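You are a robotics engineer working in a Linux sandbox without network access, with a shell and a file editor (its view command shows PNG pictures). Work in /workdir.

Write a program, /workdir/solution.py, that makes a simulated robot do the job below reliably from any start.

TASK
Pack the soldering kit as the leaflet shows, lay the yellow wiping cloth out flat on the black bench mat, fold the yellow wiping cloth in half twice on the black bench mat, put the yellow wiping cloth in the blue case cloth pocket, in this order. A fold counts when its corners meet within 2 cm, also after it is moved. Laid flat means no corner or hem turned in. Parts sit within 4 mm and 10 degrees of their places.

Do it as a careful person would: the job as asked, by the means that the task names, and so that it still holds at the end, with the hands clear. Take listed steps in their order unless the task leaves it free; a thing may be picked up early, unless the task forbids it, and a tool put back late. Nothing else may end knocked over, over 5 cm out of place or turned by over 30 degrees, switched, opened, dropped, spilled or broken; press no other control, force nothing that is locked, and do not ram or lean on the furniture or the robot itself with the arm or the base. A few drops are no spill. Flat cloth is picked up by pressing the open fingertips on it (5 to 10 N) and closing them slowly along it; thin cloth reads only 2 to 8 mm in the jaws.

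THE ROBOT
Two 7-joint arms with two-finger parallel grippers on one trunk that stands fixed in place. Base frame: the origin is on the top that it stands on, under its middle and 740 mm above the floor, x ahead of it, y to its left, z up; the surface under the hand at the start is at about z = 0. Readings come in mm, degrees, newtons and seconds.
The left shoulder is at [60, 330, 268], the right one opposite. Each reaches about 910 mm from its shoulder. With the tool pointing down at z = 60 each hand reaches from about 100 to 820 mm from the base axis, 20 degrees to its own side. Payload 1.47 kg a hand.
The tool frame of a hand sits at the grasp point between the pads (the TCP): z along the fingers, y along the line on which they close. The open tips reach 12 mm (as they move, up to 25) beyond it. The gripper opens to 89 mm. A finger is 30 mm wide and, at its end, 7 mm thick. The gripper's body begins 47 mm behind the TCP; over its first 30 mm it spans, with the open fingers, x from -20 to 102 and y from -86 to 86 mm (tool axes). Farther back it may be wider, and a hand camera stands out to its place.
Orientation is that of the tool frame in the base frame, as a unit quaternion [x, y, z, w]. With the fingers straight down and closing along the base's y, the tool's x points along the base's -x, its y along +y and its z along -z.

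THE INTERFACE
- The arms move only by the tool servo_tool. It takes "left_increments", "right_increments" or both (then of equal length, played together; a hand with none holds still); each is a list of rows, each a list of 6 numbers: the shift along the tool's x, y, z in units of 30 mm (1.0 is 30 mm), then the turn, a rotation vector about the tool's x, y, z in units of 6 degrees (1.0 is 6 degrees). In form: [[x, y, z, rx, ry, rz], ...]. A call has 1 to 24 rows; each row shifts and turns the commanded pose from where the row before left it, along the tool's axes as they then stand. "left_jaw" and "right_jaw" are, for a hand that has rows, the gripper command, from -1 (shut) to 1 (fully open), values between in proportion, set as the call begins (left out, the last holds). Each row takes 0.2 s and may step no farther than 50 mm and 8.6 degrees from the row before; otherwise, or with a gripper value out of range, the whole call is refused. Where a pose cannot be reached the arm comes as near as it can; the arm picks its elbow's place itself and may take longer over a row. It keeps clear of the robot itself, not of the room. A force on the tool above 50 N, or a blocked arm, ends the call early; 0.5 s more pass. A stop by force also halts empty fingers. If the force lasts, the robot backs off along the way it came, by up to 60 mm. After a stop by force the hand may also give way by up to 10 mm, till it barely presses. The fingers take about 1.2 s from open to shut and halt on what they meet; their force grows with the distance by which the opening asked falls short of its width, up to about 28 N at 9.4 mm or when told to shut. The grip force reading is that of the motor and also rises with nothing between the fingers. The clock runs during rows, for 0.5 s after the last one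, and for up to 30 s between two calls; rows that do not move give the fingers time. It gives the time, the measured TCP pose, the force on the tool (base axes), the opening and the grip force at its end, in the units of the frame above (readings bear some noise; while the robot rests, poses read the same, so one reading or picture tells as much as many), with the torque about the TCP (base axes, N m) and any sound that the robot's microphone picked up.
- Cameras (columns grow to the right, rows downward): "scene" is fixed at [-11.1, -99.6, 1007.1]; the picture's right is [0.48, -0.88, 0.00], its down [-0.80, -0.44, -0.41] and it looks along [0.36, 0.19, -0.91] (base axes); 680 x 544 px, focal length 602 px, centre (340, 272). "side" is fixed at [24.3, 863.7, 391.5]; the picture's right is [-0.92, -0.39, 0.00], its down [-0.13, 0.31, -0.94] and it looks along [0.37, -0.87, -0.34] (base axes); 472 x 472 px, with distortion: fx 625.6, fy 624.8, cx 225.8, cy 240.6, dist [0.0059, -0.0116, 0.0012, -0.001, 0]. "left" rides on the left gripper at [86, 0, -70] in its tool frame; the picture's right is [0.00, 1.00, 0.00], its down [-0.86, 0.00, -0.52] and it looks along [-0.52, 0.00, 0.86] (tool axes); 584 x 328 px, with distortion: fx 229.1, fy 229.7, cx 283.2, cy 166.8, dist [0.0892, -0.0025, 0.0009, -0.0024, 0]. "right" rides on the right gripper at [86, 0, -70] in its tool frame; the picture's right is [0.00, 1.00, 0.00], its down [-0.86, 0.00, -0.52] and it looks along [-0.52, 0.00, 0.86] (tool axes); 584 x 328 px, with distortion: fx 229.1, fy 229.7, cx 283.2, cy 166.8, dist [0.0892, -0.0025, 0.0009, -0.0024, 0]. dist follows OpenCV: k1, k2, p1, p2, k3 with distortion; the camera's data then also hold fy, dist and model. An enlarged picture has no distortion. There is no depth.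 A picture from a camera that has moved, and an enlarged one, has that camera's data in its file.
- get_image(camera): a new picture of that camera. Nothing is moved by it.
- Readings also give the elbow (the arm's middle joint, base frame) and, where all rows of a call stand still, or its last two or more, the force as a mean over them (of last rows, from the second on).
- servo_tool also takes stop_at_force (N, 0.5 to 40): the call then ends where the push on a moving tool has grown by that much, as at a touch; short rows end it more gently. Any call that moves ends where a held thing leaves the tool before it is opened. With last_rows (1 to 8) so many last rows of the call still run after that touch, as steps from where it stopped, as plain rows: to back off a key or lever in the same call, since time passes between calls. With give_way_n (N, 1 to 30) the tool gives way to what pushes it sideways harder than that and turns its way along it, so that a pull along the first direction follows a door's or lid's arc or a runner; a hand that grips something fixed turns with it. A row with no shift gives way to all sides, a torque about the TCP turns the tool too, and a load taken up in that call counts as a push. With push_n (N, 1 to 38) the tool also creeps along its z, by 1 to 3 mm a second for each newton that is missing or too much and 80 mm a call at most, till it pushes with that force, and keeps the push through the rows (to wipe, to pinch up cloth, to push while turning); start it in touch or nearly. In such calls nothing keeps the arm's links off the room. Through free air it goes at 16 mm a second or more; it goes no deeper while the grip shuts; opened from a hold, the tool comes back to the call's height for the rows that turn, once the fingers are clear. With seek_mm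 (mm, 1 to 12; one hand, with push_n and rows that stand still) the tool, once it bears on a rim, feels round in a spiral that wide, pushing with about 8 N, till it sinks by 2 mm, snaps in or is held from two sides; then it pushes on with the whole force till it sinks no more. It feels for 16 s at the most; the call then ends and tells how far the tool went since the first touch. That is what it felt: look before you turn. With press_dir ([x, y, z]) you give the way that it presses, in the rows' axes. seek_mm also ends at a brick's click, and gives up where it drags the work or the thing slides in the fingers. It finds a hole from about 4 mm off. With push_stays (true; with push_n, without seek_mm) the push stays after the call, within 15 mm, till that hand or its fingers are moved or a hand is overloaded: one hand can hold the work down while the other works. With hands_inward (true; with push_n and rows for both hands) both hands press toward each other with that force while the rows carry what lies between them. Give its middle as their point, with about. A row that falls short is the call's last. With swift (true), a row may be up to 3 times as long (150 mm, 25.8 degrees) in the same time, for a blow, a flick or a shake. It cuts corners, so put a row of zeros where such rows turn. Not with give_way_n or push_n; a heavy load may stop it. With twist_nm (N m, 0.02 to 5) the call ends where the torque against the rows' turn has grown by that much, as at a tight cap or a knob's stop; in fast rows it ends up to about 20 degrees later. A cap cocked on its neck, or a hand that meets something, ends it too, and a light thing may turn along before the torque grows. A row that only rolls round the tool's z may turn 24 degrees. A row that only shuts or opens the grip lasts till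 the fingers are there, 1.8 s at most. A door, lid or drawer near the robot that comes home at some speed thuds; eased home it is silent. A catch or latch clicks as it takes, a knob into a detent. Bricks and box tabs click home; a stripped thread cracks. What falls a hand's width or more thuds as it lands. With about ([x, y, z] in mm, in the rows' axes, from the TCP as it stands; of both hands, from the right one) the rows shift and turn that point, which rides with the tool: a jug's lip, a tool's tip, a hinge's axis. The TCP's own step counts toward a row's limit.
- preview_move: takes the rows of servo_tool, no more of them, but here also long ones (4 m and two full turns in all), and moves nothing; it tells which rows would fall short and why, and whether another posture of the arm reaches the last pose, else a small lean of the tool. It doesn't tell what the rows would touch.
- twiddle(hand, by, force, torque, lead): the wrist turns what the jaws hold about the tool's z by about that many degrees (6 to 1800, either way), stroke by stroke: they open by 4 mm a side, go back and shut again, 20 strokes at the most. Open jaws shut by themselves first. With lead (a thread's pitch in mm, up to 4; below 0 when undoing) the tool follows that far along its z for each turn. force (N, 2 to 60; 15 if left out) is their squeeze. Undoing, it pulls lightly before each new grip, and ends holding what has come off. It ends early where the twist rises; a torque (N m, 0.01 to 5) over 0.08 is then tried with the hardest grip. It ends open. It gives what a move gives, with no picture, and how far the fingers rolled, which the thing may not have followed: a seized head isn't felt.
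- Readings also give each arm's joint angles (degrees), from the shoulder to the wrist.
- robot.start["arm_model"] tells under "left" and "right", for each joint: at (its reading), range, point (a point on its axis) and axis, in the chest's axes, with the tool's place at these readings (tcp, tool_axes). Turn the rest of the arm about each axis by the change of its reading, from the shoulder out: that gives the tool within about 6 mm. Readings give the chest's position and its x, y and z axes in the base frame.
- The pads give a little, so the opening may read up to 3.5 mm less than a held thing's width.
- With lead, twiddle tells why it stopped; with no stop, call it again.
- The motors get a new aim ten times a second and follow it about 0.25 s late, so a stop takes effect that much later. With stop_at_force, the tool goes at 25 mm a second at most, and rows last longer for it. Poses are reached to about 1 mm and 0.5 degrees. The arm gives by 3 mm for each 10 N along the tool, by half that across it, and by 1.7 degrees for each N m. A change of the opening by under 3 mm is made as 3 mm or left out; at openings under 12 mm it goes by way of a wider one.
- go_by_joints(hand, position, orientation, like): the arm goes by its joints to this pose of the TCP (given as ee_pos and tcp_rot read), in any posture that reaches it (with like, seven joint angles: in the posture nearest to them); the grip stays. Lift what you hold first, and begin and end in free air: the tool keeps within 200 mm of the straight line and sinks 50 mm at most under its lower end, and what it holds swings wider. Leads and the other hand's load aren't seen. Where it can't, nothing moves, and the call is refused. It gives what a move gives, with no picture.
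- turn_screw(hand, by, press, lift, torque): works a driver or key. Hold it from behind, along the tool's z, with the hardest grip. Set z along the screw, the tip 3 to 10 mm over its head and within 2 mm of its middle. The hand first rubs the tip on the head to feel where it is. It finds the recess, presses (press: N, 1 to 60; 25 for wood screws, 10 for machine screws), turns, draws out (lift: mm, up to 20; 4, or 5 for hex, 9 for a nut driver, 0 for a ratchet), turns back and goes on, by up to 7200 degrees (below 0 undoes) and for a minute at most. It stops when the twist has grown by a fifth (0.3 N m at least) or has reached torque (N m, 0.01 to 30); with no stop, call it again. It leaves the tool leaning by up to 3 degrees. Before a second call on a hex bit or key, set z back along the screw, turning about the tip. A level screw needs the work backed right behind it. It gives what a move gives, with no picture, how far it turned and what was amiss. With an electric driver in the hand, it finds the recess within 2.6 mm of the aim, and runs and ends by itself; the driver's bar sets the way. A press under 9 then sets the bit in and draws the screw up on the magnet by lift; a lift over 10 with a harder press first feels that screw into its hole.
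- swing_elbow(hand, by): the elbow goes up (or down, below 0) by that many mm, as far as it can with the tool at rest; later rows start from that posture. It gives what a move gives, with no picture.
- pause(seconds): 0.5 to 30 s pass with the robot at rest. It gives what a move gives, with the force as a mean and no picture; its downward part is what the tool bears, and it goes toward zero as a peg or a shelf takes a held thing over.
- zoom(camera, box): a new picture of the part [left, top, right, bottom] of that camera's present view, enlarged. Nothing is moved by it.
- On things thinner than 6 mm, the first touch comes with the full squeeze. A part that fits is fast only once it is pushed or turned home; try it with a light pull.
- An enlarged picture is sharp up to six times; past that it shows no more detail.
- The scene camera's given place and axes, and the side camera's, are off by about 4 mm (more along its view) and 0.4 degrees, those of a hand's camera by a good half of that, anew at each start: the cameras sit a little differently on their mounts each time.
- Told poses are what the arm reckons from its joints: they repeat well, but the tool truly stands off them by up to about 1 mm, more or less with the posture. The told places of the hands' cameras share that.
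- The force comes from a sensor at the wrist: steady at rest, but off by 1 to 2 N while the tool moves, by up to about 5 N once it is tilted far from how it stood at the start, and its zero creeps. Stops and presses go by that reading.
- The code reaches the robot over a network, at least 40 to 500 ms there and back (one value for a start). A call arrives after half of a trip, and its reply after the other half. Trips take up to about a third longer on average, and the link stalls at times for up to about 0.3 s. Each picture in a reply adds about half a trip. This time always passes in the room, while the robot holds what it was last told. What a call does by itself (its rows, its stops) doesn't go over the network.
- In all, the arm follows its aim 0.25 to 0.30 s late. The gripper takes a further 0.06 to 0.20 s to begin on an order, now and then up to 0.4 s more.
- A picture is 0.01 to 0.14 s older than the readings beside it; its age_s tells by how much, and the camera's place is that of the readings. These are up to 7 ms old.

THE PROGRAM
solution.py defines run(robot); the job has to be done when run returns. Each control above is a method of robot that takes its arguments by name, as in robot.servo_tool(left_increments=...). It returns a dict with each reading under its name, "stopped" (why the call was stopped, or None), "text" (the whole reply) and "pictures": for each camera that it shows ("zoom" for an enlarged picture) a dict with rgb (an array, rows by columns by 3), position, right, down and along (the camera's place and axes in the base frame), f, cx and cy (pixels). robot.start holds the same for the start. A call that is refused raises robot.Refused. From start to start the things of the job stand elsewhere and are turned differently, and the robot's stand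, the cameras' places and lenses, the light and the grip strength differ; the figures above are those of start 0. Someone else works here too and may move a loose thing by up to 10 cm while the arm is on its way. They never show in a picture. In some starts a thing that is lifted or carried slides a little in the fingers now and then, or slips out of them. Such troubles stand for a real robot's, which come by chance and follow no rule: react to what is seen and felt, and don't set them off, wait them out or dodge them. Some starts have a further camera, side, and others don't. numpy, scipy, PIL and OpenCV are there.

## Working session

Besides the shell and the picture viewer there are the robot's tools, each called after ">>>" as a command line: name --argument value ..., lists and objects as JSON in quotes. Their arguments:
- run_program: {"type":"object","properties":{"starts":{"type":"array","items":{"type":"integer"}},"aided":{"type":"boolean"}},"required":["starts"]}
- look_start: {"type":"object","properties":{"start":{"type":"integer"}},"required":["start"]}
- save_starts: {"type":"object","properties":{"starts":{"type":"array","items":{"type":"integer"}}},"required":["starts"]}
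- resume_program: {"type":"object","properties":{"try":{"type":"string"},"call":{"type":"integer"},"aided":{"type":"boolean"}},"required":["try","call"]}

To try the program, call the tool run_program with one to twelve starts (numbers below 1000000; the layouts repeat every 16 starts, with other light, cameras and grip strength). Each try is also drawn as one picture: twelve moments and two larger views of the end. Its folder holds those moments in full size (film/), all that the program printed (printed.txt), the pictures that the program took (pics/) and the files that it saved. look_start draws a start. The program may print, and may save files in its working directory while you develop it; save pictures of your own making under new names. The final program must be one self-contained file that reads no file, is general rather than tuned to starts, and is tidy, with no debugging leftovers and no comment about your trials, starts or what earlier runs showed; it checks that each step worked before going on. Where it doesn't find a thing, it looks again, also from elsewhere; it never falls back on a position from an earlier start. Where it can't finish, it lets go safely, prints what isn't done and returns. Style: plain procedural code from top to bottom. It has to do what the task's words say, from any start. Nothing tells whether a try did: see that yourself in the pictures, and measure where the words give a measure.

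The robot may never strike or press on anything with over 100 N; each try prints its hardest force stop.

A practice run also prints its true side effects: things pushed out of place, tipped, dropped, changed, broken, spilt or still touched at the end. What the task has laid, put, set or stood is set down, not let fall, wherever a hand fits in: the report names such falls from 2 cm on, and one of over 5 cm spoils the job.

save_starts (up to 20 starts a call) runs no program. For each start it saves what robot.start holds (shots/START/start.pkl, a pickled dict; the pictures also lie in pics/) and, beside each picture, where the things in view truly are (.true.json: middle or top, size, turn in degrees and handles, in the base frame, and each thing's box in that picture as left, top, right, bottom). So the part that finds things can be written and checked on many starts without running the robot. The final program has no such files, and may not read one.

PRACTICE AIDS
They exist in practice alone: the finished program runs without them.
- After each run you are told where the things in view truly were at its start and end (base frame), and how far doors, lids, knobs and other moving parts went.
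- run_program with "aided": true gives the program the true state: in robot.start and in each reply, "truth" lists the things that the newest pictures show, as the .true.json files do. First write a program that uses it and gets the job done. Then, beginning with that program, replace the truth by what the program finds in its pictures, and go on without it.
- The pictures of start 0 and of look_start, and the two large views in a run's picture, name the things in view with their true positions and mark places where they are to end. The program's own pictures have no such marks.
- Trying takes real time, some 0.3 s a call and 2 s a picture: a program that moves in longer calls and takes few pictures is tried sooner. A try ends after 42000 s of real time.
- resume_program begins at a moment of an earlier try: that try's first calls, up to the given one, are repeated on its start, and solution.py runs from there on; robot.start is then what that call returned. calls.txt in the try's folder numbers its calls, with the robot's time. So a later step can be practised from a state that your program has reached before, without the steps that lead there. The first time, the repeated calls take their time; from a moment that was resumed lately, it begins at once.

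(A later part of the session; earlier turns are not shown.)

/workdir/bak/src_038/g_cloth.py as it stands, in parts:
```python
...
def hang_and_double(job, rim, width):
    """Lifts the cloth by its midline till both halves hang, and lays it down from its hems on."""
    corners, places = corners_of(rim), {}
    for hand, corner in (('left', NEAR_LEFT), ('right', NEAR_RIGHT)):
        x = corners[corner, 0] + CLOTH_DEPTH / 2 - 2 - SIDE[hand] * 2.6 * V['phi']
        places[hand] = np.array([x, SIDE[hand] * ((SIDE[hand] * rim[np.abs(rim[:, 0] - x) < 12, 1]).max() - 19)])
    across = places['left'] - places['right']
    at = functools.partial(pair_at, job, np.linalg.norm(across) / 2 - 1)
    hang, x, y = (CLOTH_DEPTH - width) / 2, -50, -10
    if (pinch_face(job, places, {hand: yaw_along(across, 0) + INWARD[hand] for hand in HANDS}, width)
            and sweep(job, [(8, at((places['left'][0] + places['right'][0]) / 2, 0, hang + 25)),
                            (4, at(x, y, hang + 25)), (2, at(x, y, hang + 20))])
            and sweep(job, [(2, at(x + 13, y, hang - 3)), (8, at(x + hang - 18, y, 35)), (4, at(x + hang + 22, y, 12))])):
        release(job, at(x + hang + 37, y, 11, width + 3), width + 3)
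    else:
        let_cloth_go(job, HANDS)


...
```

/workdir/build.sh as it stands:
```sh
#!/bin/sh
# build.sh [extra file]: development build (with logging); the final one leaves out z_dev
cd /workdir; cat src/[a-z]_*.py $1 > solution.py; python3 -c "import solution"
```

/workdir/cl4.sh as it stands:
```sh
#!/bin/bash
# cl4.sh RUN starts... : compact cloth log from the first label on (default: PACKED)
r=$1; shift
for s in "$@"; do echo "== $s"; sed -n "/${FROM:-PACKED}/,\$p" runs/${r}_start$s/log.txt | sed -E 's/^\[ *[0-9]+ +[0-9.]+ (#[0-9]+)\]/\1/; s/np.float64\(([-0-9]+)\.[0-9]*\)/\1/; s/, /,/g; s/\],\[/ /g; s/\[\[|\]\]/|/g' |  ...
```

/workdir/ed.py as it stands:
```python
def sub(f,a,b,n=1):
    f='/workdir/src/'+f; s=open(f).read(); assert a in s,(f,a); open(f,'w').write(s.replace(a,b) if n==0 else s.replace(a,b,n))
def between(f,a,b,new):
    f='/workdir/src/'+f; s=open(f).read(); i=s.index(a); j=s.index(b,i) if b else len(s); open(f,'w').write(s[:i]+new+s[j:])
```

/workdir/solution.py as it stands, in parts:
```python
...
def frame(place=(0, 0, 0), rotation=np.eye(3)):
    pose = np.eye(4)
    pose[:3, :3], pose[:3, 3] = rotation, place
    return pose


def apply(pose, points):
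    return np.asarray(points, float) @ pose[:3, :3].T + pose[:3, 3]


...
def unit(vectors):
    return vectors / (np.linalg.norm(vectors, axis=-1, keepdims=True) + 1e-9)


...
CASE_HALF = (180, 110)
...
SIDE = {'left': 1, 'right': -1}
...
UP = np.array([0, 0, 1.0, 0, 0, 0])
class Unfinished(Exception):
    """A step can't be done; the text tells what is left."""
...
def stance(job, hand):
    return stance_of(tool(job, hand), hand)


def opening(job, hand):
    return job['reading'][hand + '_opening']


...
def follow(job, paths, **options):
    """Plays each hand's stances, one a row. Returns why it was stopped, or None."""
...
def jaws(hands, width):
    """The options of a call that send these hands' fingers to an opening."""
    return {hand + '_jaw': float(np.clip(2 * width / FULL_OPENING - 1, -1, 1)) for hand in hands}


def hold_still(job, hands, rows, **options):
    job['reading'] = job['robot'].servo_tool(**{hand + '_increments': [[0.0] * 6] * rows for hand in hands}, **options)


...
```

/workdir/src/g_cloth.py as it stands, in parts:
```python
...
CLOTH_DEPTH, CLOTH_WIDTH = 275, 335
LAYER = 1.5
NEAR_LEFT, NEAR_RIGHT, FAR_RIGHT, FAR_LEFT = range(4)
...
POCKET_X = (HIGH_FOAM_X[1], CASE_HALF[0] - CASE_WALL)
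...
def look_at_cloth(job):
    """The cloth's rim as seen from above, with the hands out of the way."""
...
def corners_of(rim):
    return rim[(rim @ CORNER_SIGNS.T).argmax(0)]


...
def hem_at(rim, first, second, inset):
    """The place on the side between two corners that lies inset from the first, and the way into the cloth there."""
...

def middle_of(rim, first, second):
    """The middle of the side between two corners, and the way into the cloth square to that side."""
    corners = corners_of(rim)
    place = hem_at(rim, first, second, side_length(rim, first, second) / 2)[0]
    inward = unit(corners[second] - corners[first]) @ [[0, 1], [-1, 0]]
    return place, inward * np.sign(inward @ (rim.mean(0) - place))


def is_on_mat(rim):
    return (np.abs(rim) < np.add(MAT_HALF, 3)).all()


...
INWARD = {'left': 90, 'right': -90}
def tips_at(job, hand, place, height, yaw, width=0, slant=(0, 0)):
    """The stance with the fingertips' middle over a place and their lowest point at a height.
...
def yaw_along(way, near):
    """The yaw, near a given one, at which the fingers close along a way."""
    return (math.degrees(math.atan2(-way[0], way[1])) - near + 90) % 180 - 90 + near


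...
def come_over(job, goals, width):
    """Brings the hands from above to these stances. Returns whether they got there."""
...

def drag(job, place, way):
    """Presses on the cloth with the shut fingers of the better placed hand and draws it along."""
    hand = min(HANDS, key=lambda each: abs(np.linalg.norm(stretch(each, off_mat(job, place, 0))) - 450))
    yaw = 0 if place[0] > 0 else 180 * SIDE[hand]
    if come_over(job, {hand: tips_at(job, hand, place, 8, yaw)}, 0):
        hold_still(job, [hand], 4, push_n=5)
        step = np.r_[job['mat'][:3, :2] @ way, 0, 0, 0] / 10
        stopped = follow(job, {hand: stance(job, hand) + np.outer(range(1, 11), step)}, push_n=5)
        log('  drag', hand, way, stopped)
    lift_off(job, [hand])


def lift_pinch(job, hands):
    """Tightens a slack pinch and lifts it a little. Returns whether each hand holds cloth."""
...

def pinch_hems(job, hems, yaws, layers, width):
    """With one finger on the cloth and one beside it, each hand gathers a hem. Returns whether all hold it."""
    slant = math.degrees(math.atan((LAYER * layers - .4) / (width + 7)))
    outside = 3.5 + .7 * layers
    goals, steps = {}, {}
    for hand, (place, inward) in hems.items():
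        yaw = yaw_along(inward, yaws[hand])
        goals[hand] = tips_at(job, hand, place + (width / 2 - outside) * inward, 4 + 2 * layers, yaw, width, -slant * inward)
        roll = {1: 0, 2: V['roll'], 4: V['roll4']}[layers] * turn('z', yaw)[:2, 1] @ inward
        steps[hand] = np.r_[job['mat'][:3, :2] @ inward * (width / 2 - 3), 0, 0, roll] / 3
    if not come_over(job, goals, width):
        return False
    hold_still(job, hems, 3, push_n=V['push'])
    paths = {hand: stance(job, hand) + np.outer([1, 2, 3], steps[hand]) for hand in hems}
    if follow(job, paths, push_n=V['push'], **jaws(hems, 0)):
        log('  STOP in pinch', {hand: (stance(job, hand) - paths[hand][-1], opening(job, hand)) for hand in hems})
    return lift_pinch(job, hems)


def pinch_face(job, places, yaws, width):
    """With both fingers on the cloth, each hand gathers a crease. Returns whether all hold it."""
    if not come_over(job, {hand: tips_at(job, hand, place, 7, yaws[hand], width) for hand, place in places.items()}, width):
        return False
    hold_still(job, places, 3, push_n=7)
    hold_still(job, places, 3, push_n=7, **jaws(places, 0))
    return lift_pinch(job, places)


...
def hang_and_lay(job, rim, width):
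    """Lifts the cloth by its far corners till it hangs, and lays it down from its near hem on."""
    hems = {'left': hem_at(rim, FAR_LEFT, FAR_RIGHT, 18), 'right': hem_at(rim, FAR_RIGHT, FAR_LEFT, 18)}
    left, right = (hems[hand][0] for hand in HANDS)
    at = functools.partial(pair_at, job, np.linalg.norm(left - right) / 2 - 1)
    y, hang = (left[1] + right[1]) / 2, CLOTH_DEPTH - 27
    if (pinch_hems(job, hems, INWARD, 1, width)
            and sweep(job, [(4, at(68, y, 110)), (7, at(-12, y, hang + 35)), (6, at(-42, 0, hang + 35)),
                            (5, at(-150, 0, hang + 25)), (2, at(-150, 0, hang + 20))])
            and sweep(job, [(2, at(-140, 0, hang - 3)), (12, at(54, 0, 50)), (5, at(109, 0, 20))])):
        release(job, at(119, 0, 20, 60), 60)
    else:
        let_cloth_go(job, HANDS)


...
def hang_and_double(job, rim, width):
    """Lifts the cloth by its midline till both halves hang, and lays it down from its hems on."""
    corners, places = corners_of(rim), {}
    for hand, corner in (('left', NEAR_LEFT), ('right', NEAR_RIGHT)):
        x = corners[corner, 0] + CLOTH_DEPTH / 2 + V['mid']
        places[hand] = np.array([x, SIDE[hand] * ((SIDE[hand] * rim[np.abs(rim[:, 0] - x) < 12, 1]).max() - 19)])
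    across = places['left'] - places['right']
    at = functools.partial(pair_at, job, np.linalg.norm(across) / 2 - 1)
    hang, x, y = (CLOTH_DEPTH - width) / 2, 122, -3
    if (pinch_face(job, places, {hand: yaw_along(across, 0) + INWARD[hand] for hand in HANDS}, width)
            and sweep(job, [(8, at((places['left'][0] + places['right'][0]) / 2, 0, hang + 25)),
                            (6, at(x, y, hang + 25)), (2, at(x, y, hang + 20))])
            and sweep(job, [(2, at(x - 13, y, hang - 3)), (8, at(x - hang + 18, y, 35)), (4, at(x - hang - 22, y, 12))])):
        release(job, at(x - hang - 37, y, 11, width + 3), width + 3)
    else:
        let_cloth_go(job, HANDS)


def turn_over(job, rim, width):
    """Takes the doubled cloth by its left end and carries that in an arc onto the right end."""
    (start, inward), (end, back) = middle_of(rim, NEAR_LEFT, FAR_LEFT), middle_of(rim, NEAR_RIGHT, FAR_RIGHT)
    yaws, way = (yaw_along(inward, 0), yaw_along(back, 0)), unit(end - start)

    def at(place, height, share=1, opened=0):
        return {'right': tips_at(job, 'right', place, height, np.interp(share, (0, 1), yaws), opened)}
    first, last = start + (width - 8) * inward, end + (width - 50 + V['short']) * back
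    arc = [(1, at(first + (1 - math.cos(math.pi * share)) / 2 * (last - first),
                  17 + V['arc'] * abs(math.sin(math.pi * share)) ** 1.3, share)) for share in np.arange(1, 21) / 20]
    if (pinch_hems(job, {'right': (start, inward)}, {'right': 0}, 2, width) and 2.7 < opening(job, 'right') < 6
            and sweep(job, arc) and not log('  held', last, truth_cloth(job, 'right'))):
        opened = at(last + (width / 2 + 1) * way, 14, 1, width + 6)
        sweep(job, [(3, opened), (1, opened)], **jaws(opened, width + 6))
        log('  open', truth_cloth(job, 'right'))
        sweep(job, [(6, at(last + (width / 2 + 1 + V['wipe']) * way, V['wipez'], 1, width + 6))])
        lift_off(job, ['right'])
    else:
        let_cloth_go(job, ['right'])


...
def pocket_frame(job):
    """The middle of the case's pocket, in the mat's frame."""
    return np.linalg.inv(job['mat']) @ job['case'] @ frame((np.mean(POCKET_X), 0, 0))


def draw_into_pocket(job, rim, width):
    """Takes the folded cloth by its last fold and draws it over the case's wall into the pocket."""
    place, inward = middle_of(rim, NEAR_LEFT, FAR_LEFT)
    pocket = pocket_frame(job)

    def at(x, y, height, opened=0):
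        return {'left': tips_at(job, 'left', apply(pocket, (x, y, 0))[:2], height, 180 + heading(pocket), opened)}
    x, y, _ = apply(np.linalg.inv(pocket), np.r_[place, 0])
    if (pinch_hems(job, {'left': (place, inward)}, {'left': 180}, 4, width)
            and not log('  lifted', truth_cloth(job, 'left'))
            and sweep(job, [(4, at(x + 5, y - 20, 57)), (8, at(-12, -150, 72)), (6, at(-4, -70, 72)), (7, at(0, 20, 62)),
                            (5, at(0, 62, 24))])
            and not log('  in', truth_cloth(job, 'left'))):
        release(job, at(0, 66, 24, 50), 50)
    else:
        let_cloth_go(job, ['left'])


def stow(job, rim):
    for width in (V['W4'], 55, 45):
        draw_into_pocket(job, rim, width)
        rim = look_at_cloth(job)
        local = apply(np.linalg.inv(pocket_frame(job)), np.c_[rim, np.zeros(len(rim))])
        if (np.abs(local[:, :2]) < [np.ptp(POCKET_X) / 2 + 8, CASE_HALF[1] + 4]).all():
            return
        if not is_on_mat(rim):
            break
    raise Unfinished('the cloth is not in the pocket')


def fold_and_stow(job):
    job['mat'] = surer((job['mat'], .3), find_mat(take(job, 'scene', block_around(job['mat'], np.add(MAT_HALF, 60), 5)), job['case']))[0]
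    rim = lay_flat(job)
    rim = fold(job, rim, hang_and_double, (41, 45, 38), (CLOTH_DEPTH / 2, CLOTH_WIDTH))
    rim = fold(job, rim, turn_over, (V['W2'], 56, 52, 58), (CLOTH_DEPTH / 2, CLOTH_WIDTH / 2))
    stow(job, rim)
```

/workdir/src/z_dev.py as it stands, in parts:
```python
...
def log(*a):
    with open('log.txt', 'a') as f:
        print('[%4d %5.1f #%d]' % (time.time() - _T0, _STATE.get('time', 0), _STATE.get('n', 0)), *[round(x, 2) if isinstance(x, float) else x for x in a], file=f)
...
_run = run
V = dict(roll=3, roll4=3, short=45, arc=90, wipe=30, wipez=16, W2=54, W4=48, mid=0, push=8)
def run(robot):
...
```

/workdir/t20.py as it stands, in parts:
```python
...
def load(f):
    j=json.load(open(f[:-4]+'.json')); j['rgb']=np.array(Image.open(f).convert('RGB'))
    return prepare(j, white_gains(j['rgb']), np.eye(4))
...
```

```bash
cd /workdir; cat > f1.py <<'E'
import sys,re,glob,pickle,numpy as np
T=lambda l:np.array([list(map(int,c.split(','))) for c in re.findall(r'\[(-?\d+, -?\d+, -?\d+)\]',l.split(' T ')[1])])
for d in sorted(sum([glob.glob('runs/%s_start*'%r) for r in sys.argv[1:]],[])):
    L=open(d+'/log.txt').read().split('\n')
    i=next((k for k,l in enumerate(L) if 'FOLDED' in l),None)
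    if i is None: continue
    try:
        j=max(k for k in range(i) if 'pinched' in L[k]); k0=max(k for k in range(j) if '] cloth' in L[k])
        a,b=T(L[k0]),T(L[i-1]); v=np.array(eval(re.search(r'cloth (\[\[.*?\]\])',L[i-1]).group(1)))
    except Exception as e: print(d,'?'); continue
    n=int(re.search(r'#(\d+)',L[j]).group(1)); n0=int(re.search(r'#(\d+)',L[k0]).group(1))
    mat=pickle.load(open((d if '039' not in d else 'runs/035_start20')+'/job.pkl','rb'))['mat'][:2,3]
    S={int(l.split()[0][1:]):l for l in open(d+'/spy.txt')}
    m=next(k for k in range(n0,n) if 'push_n' in S[k] and 'jaw' in S[k].split('}')[0])
    g=lambda k,h,w:np.array(eval(re.search(h+'_'+w+r': ([^|]*)',S[k]).group(1)))
    o=''
    for h,c,e in (('left',0,3),('right',1,2)):
        p=g(m,h,'ee_pos')[:2]-mat
        o+=' %s x%5.1f y%5.1f o0 %4.1f sh %4.1f/%2.0f f%4.1f %4.1f|'%(h[0],p[0]-a[c][0],abs(p[1]-(a[c][1]+a[e][1])/2),g(m-1,h,'opening'),g(m,h,'opening'),g(m,h,'grasp_force'),g(m-1,h,'force')[2],g(n,h,'opening'))
    print(d[5:].replace('_start','_').ljust(8),o,'AD',b[0]-b[3],'BC',b[1]-b[2],v[3][0]-v[0][0],v[2][0]-v[1][0],'STOP' if 'stopped' in S[m] else '')
E
python3 f1.py 035 037 038 039
```

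```text
035_0     l x137.4 y 17.3 o0 41.3 sh  2.9/ 4 f11.4  2.4| r x138.4 y 15.4 o0 41.9 sh  2.4/10 f10.8  2.4| AD [ -3  -2 -11] BC [-1  5 -1] 127 133 
035_14    l x140.4 y 20.8 o0 41.2 sh  2.4/28 f11.6  2.4| r x138.5 y 13.5 o0 41.2 sh  3.2/ 4 f11.7  2.4| AD [ 2  4 -2] BC [-3  2  0] 131 131 
035_15    l x138.3 y 22.1 o0 41.9 sh  2.4/12 f11.1  2.4| r x137.5 y 16.9 o0 41.9 sh  2.9/ 6 f11.0  2.4| AD [-2  2  0] BC [-4  0  0] 127 131 
035_17    l x136.2 y 19.6 o0 42.3 sh  2.9/11 f10.8  2.3| r x139.5 y 12.8 o0 41.2 sh  2.9/ 6 f 8.9  2.3| AD [-2  9 -1] BC [-1  5 -1] 133 135 
035_19    l x137.8 y 22.1 o0 38.5 sh  2.9/ 6 f 5.8  2.4| r x138.1 y 14.8 o0 41.1 sh  2.9/ 5 f 9.4  2.4| AD [-2  5  0] BC [-5  3  0] 129 133 
035_20    l x140.0 y 20.3 o0 41.5 sh  2.9/ 4 f 9.9  2.3| r x139.8 y 15.1 o0 41.5 sh  2.9/ 4 f10.8  2.3| AD [ 1 -1 -1] BC [-3  1  0] 117 131 
035_27    l x136.7 y 22.3 o0 41.9 sh  3.2/ 5 f 9.6  2.3| r x137.2 y 16.2 o0 41.9 sh  2.3/13 f12.7  2.3| AD [ 1  4 -2] BC [-3  2  0] 131 131 
035_38    l x138.8 y 20.6 o0 41.2 sh  2.9/ 6 f10.8  2.5| r x137.0 y 14.4 o0 41.2 sh  2.5/12 f 9.4  2.5| AD [ 0  3 -2] BC [-4  1  0] 127 131 
035_39    l x139.6 y 23.2 o0 41.9 sh  2.5/ 9 f10.9  2.5| r x136.1 y 14.4 o0 41.5 sh  2.8/ 5 f11.2  2.5| AD [  2  -7 -16] BC [ 0  6 -2] 121 131 
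035_40    l x139.7 y 18.4 o0 40.7 sh  2.8/ 6 f10.9  2.3| r x138.2 y 15.8 o0 41.2 sh  2.8/ 6 f10.4  2.3| AD [  1  -4 -15] BC [-2  6  0] 121 129 
035_5     l x138.1 y 22.5 o0 41.0 sh  2.9/ 8 f 9.6  2.5| r x140.6 y 15.2 o0 41.8 sh  2.5/12 f10.7  2.5| AD [ -3  -4 -17] BC [-5  3  0] 133 131 
037_10    l x141.3 y 19.9 o0 39.2 sh  2.8/ 5 f13.7  2.4| r x139.3 y 15.7 o0 41.6 sh  2.8/ 4 f 9.0  2.4| AD [-3  5  3] BC [-3  9  2] 133 137 
037_12    l x136.7 y 21.9 o0 41.5 sh  2.8/ 4 f11.5  2.5| r x136.8 y 14.9 o0 40.8 sh  2.8/ 2 f 9.0  2.5| AD [-5  6  2] BC [-2  6  1] 137 135 
037_16    l x137.1 y 20.3 o0 40.9 sh  2.9/10 f 8.6  2.3| r x136.4 y 13.3 o0 41.6 sh  2.9/ 6 f 9.1  2.3| AD [-4  7  2] BC [-4  6  2] 137 133 
037_21    l x138.9 y 22.4 o0 41.2 sh  2.7/ 6 f10.1  2.3| r x137.9 y 14.2 o0 41.6 sh  2.3/11 f10.0  2.3| AD [-3  8  2] BC [-8  8  0] 137 127 
037_33    l x139.0 y 18.5 o0 51.2 sh  2.8/11 f 3.1  2.4| r x138.5 y 13.6 o0 42.0 sh  2.8/ 4 f 9.3  2.4| AD [-5  8  1] BC [-5  9  1] 133 135 
037_43    l x138.9 y 23.0 o0 41.2 sh  2.8/28 f 9.5  2.8| r x141.3 y 17.2 o0 42.0 sh  2.5/28 f12.3  2.5| AD [-20  -3   1] BC [-2 -1  2] 139 137 
037_46    l x140.6 y 23.8 o0 41.2 sh  2.9/ 4 f10.0  2.3| r x141.7 y 14.3 o0 41.5 sh  2.9/10 f 9.5  2.3| AD [-4  5  3] BC [-3  7  1] 135 133 
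038_100   l x136.7 y 19.2 o0 41.5 sh  2.4/28 f12.8  2.4| r x139.2 y 15.6 o0 33.1 sh  2.9/ 6 f15.3  2.4| AD [-4  9  1] BC [-4 10  2] 135 135 
038_102   l x136.4 y 19.4 o0 42.4 sh  4.4/ 4 f11.6  2.8| r x141.0 y 14.5 o0 41.6 sh  2.8/ 4 f 9.3  2.4| AD [-5 11  1] BC [-6 11  2] 137 133 
038_107   l x134.4 y 23.5 o0 41.2 sh  3.1/ 4 f 9.5  2.3| r x138.8 y 13.3 o0 41.6 sh  2.7/ 3 f12.1  2.3| AD [-4  7  2] BC [-4  8  2] 133 135 
038_115   l x135.9 y 20.2 o0 41.6 sh  2.5/12 f10.4  2.5| r x144.2 y 15.4 o0 41.6 sh  2.9/ 7 f10.5  2.5| AD [-2  7  1] BC [-5  8  2] 137 137 
038_119   l x129.4 y 21.1 o0 41.5 sh  2.7/ 4 f13.0  2.4| r x137.9 y 13.9 o0 41.5 sh  2.4/28 f10.8  2.4| AD [ 21  23 -10] BC [-5 19  0] 123 135 STOP
038_121   l x129.0 y 17.2 o0 41.5 sh  2.9/ 7 f11.7  2.4| r x138.8 y 14.8 o0 41.5 sh  2.9/ 6 f11.2  2.4| AD [ 20  22 -10] BC [-6 20  0] 121 133 
038_66    l x135.7 y 18.0 o0 41.6 sh  2.8/ 3 f12.3  2.4| r x134.5 y 14.1 o0 42.0 sh  2.4/22 f 9.6  2.4| AD [-9  8  2] BC [-5  8  2] 129 133 
038_69    l x138.4 y 22.2 o0 33.6 sh  4.8/ 4 f11.0  2.9| r x139.2 y 14.0 o0 42.5 sh  2.9/ 6 f10.7  2.9| AD [-30  11  -2] BC [-4  6  1] 137 135 
038_77    l x137.4 y 23.3 o0 42.1 sh  2.7/ 4 f11.0  2.3| r x137.2 y 15.5 o0 41.0 sh  2.3/28 f 9.3  2.3| AD [-14   5   3] BC [-24   6 -11] 135 137 
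038_81    l x135.5 y 22.5 o0 41.6 sh  2.9/ 7 f10.0  2.4| r x139.1 y 13.9 o0 42.0 sh  2.9/ 4 f10.4  2.4| AD [-3  9  2] BC [-7  8  1] 135 133 
038_95    l x134.7 y 23.7 o0 41.9 sh  2.9/ 5 f12.0  2.3| r x139.6 y 14.7 o0 41.6 sh  3.2/ 4 f 8.5  2.3| AD [-3  8  2] BC [-7  8  2] 135 133 
039_20    l x139.1 y 21.1 o0 41.5 sh  2.9/ 6 f10.7  2.3| r x139.4 y 14.9 o0 41.5 sh  2.9/ 7 f 9.7  2.3| AD [-12   7   0] BC [ 3 11  0] 107 131 
```

```bash
cd /workdir; cat > f3.py <<'E'
import sys,re,glob,numpy as np,itertools
T=lambda l:np.array([list(map(int,c.split(','))) for c in re.findall(r'\[(-?\d+, -?\d+, -?\d+)\]',l.split(' T ')[1])])
D=lambda c:int(round(max(np.linalg.norm(a-b) for a,b in itertools.combinations(c,2))))
def rel(c): return ' '.join('%s(%3d %3d %2d)'%(n,*(c[k]-c[2])) for n,k in (('B',1),('D',3),('A',0)))+' =%2d'%D(c)
for d in sorted(sum([glob.glob('runs/%s_start*'%r) for r in sys.argv[1:]],[]),key=lambda d:(d[:8],int(d.split('start')[1]))):
    L=[l for l in open(d+'/log.txt').read().split('\n') if l]
    F=[k for k,l in enumerate(L) if 'FOLDED' in l]
    name=d[5:].replace('_start','_').ljust(8)
    if len(F)<2: print(name,L[-1][:100]); continue
    P=lambda a,b:','.join(re.search(r'\(([\d.]+),',l).group(1) for l in L[a:b] if 'pinched' in l)
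    last=[l for l in L[F[1]:] if '] cloth' in l]
    try: print(name,P(F[0],F[1]).ljust(8),rel(T(L[F[1]-1])),'|',P(F[1],len(L)).ljust(5),rel(T(last[-1])),'' if 'DONE' in L[-1] and 'NOT' not in L[-1] else 'X')
    except Exception as e: print(name,'?',L[-1][:80])
E
python3 f3.py 034 035 039
```

```text
034_0    [1692 323.7 #139] STOWED W 48 h 62 extra 0 [[494, 256, 6], [503, 269, 6], [501, 268, 8], [493, 268, 
034_12   [1854 331.4 #152] STOWED W 48 h 80 extra 0 [[478, 258, 5], [477, 262, 7], [484, 255, 5], [483, 272, 
034_16   [1880 368.6 #155] STOWED W 58 h 62 extra 0 [[446, 238, 5], [429, 429, 17], [497, 296, 5], [470, 283,
034_28   [1604 297.8 #137] STOWED W 58 h 80 extra 0 [[482, 292, 7], [471, 267, 5], [489, 270, 5], [482, 292, 
034_32   [1789 351.2 #151] STOWED W 48 h 62 extra 0 [[428, 225, 32], [401, 387, 8], [483, 271, 8], [481, 257,
034_44   [1779 340.9 #148] STOWED W 48 h 80 extra 0 [[497, 263, 5], [489, 261, 7], [487, 258, 7], [502, 283, 
034_48   [1523 315.8 #148] STOWED W 58 h 62 extra 0 [[380, 272, 6], [384, 299, 8], [383, 279, 6], [348, 362, 
034_60   [1815 340.3 #157] STOWED W 58 h 80 extra 0 [[375, 262, 9], [375, 263, 7], [379, 253, 6], [356, 368, 
034_64   [1684 332.1 #156] STOWED W 48 h 62 extra 0 [[388, 254, 5], [374, 284, 9], [379, 268, 9], [465, 359, 
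034_76   [1573 304.4 #146] STOWED W 48 h 80 extra 0 [[429, 225, 22], [397, 252, 12], [401, 242, 11], [442, 39
034_80   [2156 393.1 #169] STOWED W 58 h 62 extra 0 [[400, 237, 5], [378, 295, 10], [384, 279, 11], [467, 432
034_92   [2073 371.5 #171] STOWED W 58 h 80 extra 0 [[370, 260, 7], [373, 276, 7], [376, 271, 6], [429, 343, 
035_0    8.8      B(-131 121  0) D(-18 -34  0) A(-29  13  0) =192 | 6.7   B(-102 142 18) D(-21 -33  5) A(-123 -64 42) =208 X
035_5    3.2      B(  5  13 -1) D(-15  14 -1) A(-38 -24 -1) =57 | 7.2   B(  4  18  0) D( -9  -9  4) A(-29 -24  0) =53 
035_14   10.8     B(-27  18  2) D(-25 -22  2) A(-28 -22  0) =40 | 5.2   B( -5  13  0) D(-33 -19  0) A(-47 -47  0) =73 
035_15   4.0      B(-10 -11  0) D(-24 -22  4) A(-35 -34  2) =49 | 5.6   B( -3  -4  0) D(-14 -19  5) A(-29 -32  0) =43 
035_17   3.2      B(  5   3 -1) D(-27   5  0) A(-37 -23 -1) =49 | 8.4   B(  2  -5 -2) D(-43 -26 -1) A(-50 -41  4) =65 
035_19   3.5      B(  5  11  0) D(-19  12  0) A( -3 -13  0) =30 | 3.5   B( -5   4  2) D( -7  -8  6) A(-19 -26  1) =33 
035_20   3.2      B(  7   6  0) D(-19  -3  0) A(-19 -28  0) =43 | 3.5   B( -3   6  0) D(-39 -24  0) A(-27 -31  1) =47 
035_27   3.6      B( -3  -4  0) D(-31  14  3) A(-41 -30  1) =51 | 7.2   B(  5   1  0) D(-29  -8 -1) A(-37 -26  0) =50 
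035_38   3.6      B( -9 -19 -2) D(-14  -7 -5) A(  0 -38 -5) =38 | 8.4   B( -5 -18  0) D(-63 -21 -2) A(  0 -43  0) =67 
035_39   5.3,4.0  B( -3   4  0) D(-68 -10 -1) A(-66 -23  0) =70 | 4.3   B( -3   0  0) D(-62 -14  0) A(-60 -30  0) =67 
035_40   3.2      B( 10  12 -2) D( 21  11  5) A( 11 -13 -3) =27 | 3.7   B( -1   3 -1) D(  6  -6  7) A( -6 -27  1) =30 
035_41   [3178 788.8 #447] NOT DONE the cloth does not lie flat
039_20   3.2      B(  2   9  0) D(-20 -20 12) A(-32 -12  7) =41 | 11.3  B( -3   1 -1) D(-12  -1 12) A( -7  17  9) =20 X
```

```bash
cd /workdir; python3 f3.py 037 038 | grep -v -e 'NOT DONE'; for s in 100 102 107 115 95; do W=130 ./cl4.sh 038 $s | grep -A12 -m1 FOLDED | grep -E 'held|wiped' ; done
```

```text
037_12   10.0     B(-85 202 -21) D(-86 182 -26) A(-91 188 -25) =220 | 8.0   B( 73 -190 -4) D( 78 -176 -11) A( 95 -175 -12) =204 
037_33   5.2      B(-16  16  8) D( -9  64 -15) A(-17  66 -13) =69 | 4.1   B(-11 -16  0) D(-17   2  0) A( -2   3  0) =21 
037_43   5.5      B(-21   6 12) D( -6  78 -3) A(-28  68 -5) =78 | 3.5   B( -5 -19 -2) D(-18  18 -2) A(  5  22 -2) =42 
037_46   3.2      B(-19  89 19) D(-12  86 -13) A(-30  69 -12) =93 | 3.5   B(-34 -41  0) D(-47 -23  1) A(-25  -6  1) =53 
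038_66   4.0      B(  3  14 -7) D( 14   7 -8) A(  1  12 -8) =18 | 3.6   B(  0 -13 -2) D(-33 -23  4) A( 20  -5 -5) =57 
038_69   4.1      B( -3  14 -1) D( 34   5 -10) A(  2  15 -11) =39 | 11.5  B(-15 -19  1) D(-19 -26 -4) A(  5 -20 -4) =32 
038_77   3.5      B(-21  18  3) D(  3  11 -8) A(-12  17 -5) =28 | 10.9  B(  8 -21 -3) D(-12 -28 -7) A( 16 -21 -7) =31 
038_95   4.9      B( -4   7 -6) D(  7   8 -8) A(  4  16 -7) =18 | 3.6   B( -6 -16  4) D(-49 -35  1) A(-29 -36 -4) =60 
038_100  3.1      B(  0  13 -3) D(  6   5 -6) A( -1   9 -5) =13 | 3.1   B( -2 -10 -2) D(-23 -30 -3) A(-10 -34 -2) =38 
038_102  4.0      B( -7  16 -2) D(  7  10 -6) A( -7   8 -6) =18 | 8.0   B(-116 -69 41) D(-52 -52  7) A(-104 -65 48) =141 
038_107  3.1      B(  0  15 -3) D( 10  12 -5) A(  2  13 -4) =16 | 3.6   B( -6 -16  2) D(-12 -16 -2) A(  0 -15 -2) =20 
038_115  4.4      B( -1   7 -3) D(  4   6 -7) A(  1  11 -5) =12 | 3.2   B( -3 -10 -4) D(-24 -25 -4) A(-13 -28 -2) =35 
038_119  3.1      B(-13  -9  0) D(-26 -26  9) A( -3  -3 -3) =38 | 9.2   B(-84 -52 46) D( -4 -16  0) A(-96 -85 51) =138 X
038_121  8.8,3.1  B( -3  10 -5) D(-14 -10  0) A(  7   2 -6) =25 | 8.8   B(-85 -40 38) D(-21 -22 11) A(-82 -42 37) =101 
#536   held [ 33.3 110.5] T |-35,160,6 -18,84,43 -17,83,36 -28,156,4| 0.26
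#540   wiped 30 T |-35,160,4 -34,164,6 -34,151,8 -28,156,3| 0.27
#347   held [ 32.2 110.7] T |-43,153,5 -25,76,30 0,70,35 -29,156,4| 0.25
#351   wiped 30 T |-43,154,4 -43,162,8 -36,146,9 -29,156,4| 0.26
#317   held [ 32. 110.] T |-34,161,7 -22,87,42 -8,84,42 -26,160,5| 0.26
#321   wiped 30 T |-34,161,5 -36,163,5 -37,148,8 -26,160,3| 0.26
#453   held [ 35.1 117.6] T |-35,163,6 -31,95,30 -26,90,18 -32,158,4| 0.26
#457   wiped 30 T |-35,163,5 -38,159,7 -36,152,9 -32,158,4| 0.26
#322   held [ 32.2 113.9] T |-32,168,5 -31,96,41 -20,85,24 -29,160,4| 0.27
#326   wiped 30 T |-32,168,5 -40,159,6 -36,152,10 -29,160,4| 0.27
```

```bash
cd /workdir; python3 - <<'E'
from ed import *
g='g_cloth.py'
between(g,"def pinch_hems","def pinch_face",'''def pinch_hems(job, hems, yaws, layers, widths):
    """With one finger on the cloth and one beside it, each hand gathers a hem. Returns whether all hold it.

    The fingers close through these widths and then shut; the hand leans more and more, so that both keep down.
    """
    def stances(width):
        slant = math.degrees(math.atan((LAYER * layers - .4) / ((width or widths[-1]) + 7))) + (not width) * V['last%d' % layers]
        inside = widths[0] - 3.5 - .7 * layers - max(width, 6) / 2
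        return {hand: tips_at(job, hand, place + inside * inward, 4 + 2 * layers, yaw_along(inward, yaws[hand]), width, -slant * inward)
                for hand, (place, inward) in hems.items()}
    if not come_over(job, stances(widths[0]), widths[0]):
        return False
    hold_still(job, hems, 3, push_n=8)
    depths = {hand: (stance(job, hand) - goal) * UP for hand, goal in stances(widths[0]).items()}
    log('  pressed', [each[2] for each in depths.values()])
    for before, width in zip(widths, (*widths[1:], 0)):
        goals = {hand: goal + depths[hand] for hand, goal in stances(width).items()}
        if len(widths) == 1:
            goals = {hand: np.r_[goal[:2], stance(job, hand)[2], goal[3:]] for hand, goal in goals.items()}
        paths = {hand: np.linspace(stance(job, hand), goal, 2 + (before - width) // 16)[1:] for hand, goal in goals.items()}
        if follow(job, paths, push_n=8, **jaws(hems, width)):
            log('  STOP in pinch', width, {hand: (stance(job, hand) - goals[hand], opening(job, hand)) for hand in hems})
    return lift_pinch(job, hems)


''')
sub(g,"pinch_hems(job, hems, INWARD, 1, width)","pinch_hems(job, hems, INWARD, 1, [width])")
sub(g,"{'right': 0}, 2, width)","{'right': 0}, 2, range(width, 12, -V['step2']))")
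sub(g,"{'left': 180}, 4, width)","{'left': 180}, 4, range(width, 12, -V['step4']))")
sub(g,"CLOTH_DEPTH / 2 + V['mid']","CLOTH_DEPTH / 2 - 2")
sub(g,".max() - 19)])",".max() - 16 + 3 * SIDE[hand])])")
sub(g,"(start, inward), (end, back) = middle_of(rim, NEAR_LEFT, FAR_LEFT), middle_of(rim, NEAR_RIGHT, FAR_RIGHT)","(start, inward), (end, back) = middle_of(rim, FAR_LEFT, NEAR_LEFT), middle_of(rim, FAR_RIGHT, NEAR_RIGHT)\n    end = end + (V['dx'], 0)")
between(g,"def middle_of","def is_on_mat",'''def middle_of(rim, first, second):
    """The middle of a folded side that begins at the first corner, and the way into the cloth square to that side."""
    corners = corners_of(rim)
    place = hem_at(rim, first, second, CLOTH_DEPTH / 4 - 3)[0]
    inward = unit(corners[second] - corners[first]) @ [[0, 1], [-1, 0]]
    return place, inward * np.sign(inward @ (rim.mean(0) - place))


''')
sub(g,"place, inward = middle_of(rim, NEAR_LEFT, FAR_LEFT)","place, inward = middle_of(rim, FAR_LEFT, NEAR_LEFT)")
sub(g,"def drag(job, place, way):","def drag(job, place, way, height=8):")
sub(g,"tips_at(job, hand, place, 8, yaw)}, 0)","tips_at(job, hand, place, height, yaw)}, 0)")
between(g,"def stow(","def fold_and_stow",'''def stow(job, rim):
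    for width in (V['W4'], 55, 45):
        draw_into_pocket(job, rim, width)
        rim = look_at_cloth(job)
        local = apply(np.linalg.inv(pocket_frame(job)), np.c_[rim, np.zeros(len(rim))])
        if (np.abs(local[:, :2]) < [np.ptp(POCKET_X) / 2 + 8, CASE_HALF[1] + 12]).all():
            log('STOWED')
            if V['fix'] == 1:
                drag(job, corners_of(rim)[FAR_RIGHT] + (-30, 38), (0, -20), 18)
            else:
                drag(job, corners_of(rim)[FAR_RIGHT] + (-42, 38), (14, -14), 18)
            look_at_cloth(job)
            return
        if not is_on_mat(rim):
            break
    raise Unfinished('the cloth is not in the pocket')


''')
sub('z_dev.py',"V = dict(roll=3, roll4=3, short=45, arc=90, wipe=30, wipez=16, W2=54, W4=48, mid=0, push=8)","V = dict(last1=0, last2=3, last4=0, step2=99, step4=8, short=56, dx=4, arc=90, wipe=25, wipez=16, W2=54, W4=48, fix=1)")
E
cat > /tmp/e.py <<'E'
VARIANTS=[dict(W4=40), dict(W4=48, step2=10, last2=0, fix=2), dict(W4=56, fix=2), dict(W4=40, step2=10, last2=0, fix=2), dict(W4=48), dict(W4=56, step2=10, last2=0)]
E
./build.sh /tmp/e.py; python3 mock.py 14 24; tail -4 /tmp/mock/x_start24/log.txt | cut -c1-200; grep -c Traceback /tmp/mock/x_start*/log.txt | tail -3; grep -A12 'fold\|pressed' /tmp/mock/x_start24/log.txt | grep -E 'pressed|STOP|OFF' | head; python3 - <<'E'
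import sys; sys.path.insert(0,'/workdir')
import solution as s, numpy as np
job=dict(mat=s.frame((322,0,0)))
import math
for w in (48,40,32,24,16,0):
    sl=math.degrees(math.atan(5.6/((w or 16)+7)))
    print(w, s.tips_at(job,'left',np.array([30,0])+(48-6.3-max(w,6)/2)*np.array([0,-1]),12,180,w,-sl*np.array([0,-1])))
E
```

```text
Not done: the cloth is not in the pocket
14 ok, sim 438
Not done: the case could not be measured
24 ok, sim 23
[   0   3.5 #6]   rewinding right [38.2, -7.1, 3.4, 113.8, 0.4, 73.2, -138.7]
[   1  19.0 #18] NOT DONE the case could not be measured
[   1  23.1 #21]   rewinding left [-89.3, 52.6, 109.0, 115.7, -48.7, 88.3, -147.8]
[   1  23.1 #22]   rewinding right [38.2, -7.1, 3.4, 113.8, 0.4, 73.2, -138.7]
/tmp/mock/x_start70/log.txt:0
/tmp/mock/x_start80/log.txt:0
/tmp/mock/x_start87/log.txt:0
48 [352.  -15.4  37.9 180.    0.    5.8]
40 [352.  -18.9  38.9 180.    0.    6.8]
32 [352.  -22.2  39.6 180.    0.    8.2]
24 [352.  -25.3  39.9 180.    0.   10.2]
16 [352.  -27.8  39.8 180.    0.   13.7]
0 [352.  -33.   37.2 180.    0.   13.7]
```

```bash
cd /workdir; python3 - <<'E'
from ed import *
sub('g_cloth.py',"2 + (before - width) // 16)","min(4, 2 + (before - width) // 16))")
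E
./build.sh /tmp/e.py; python3 mock.py 14
```

```text
Not done: the cloth is not in the pocket
14 ok, sim 438
```

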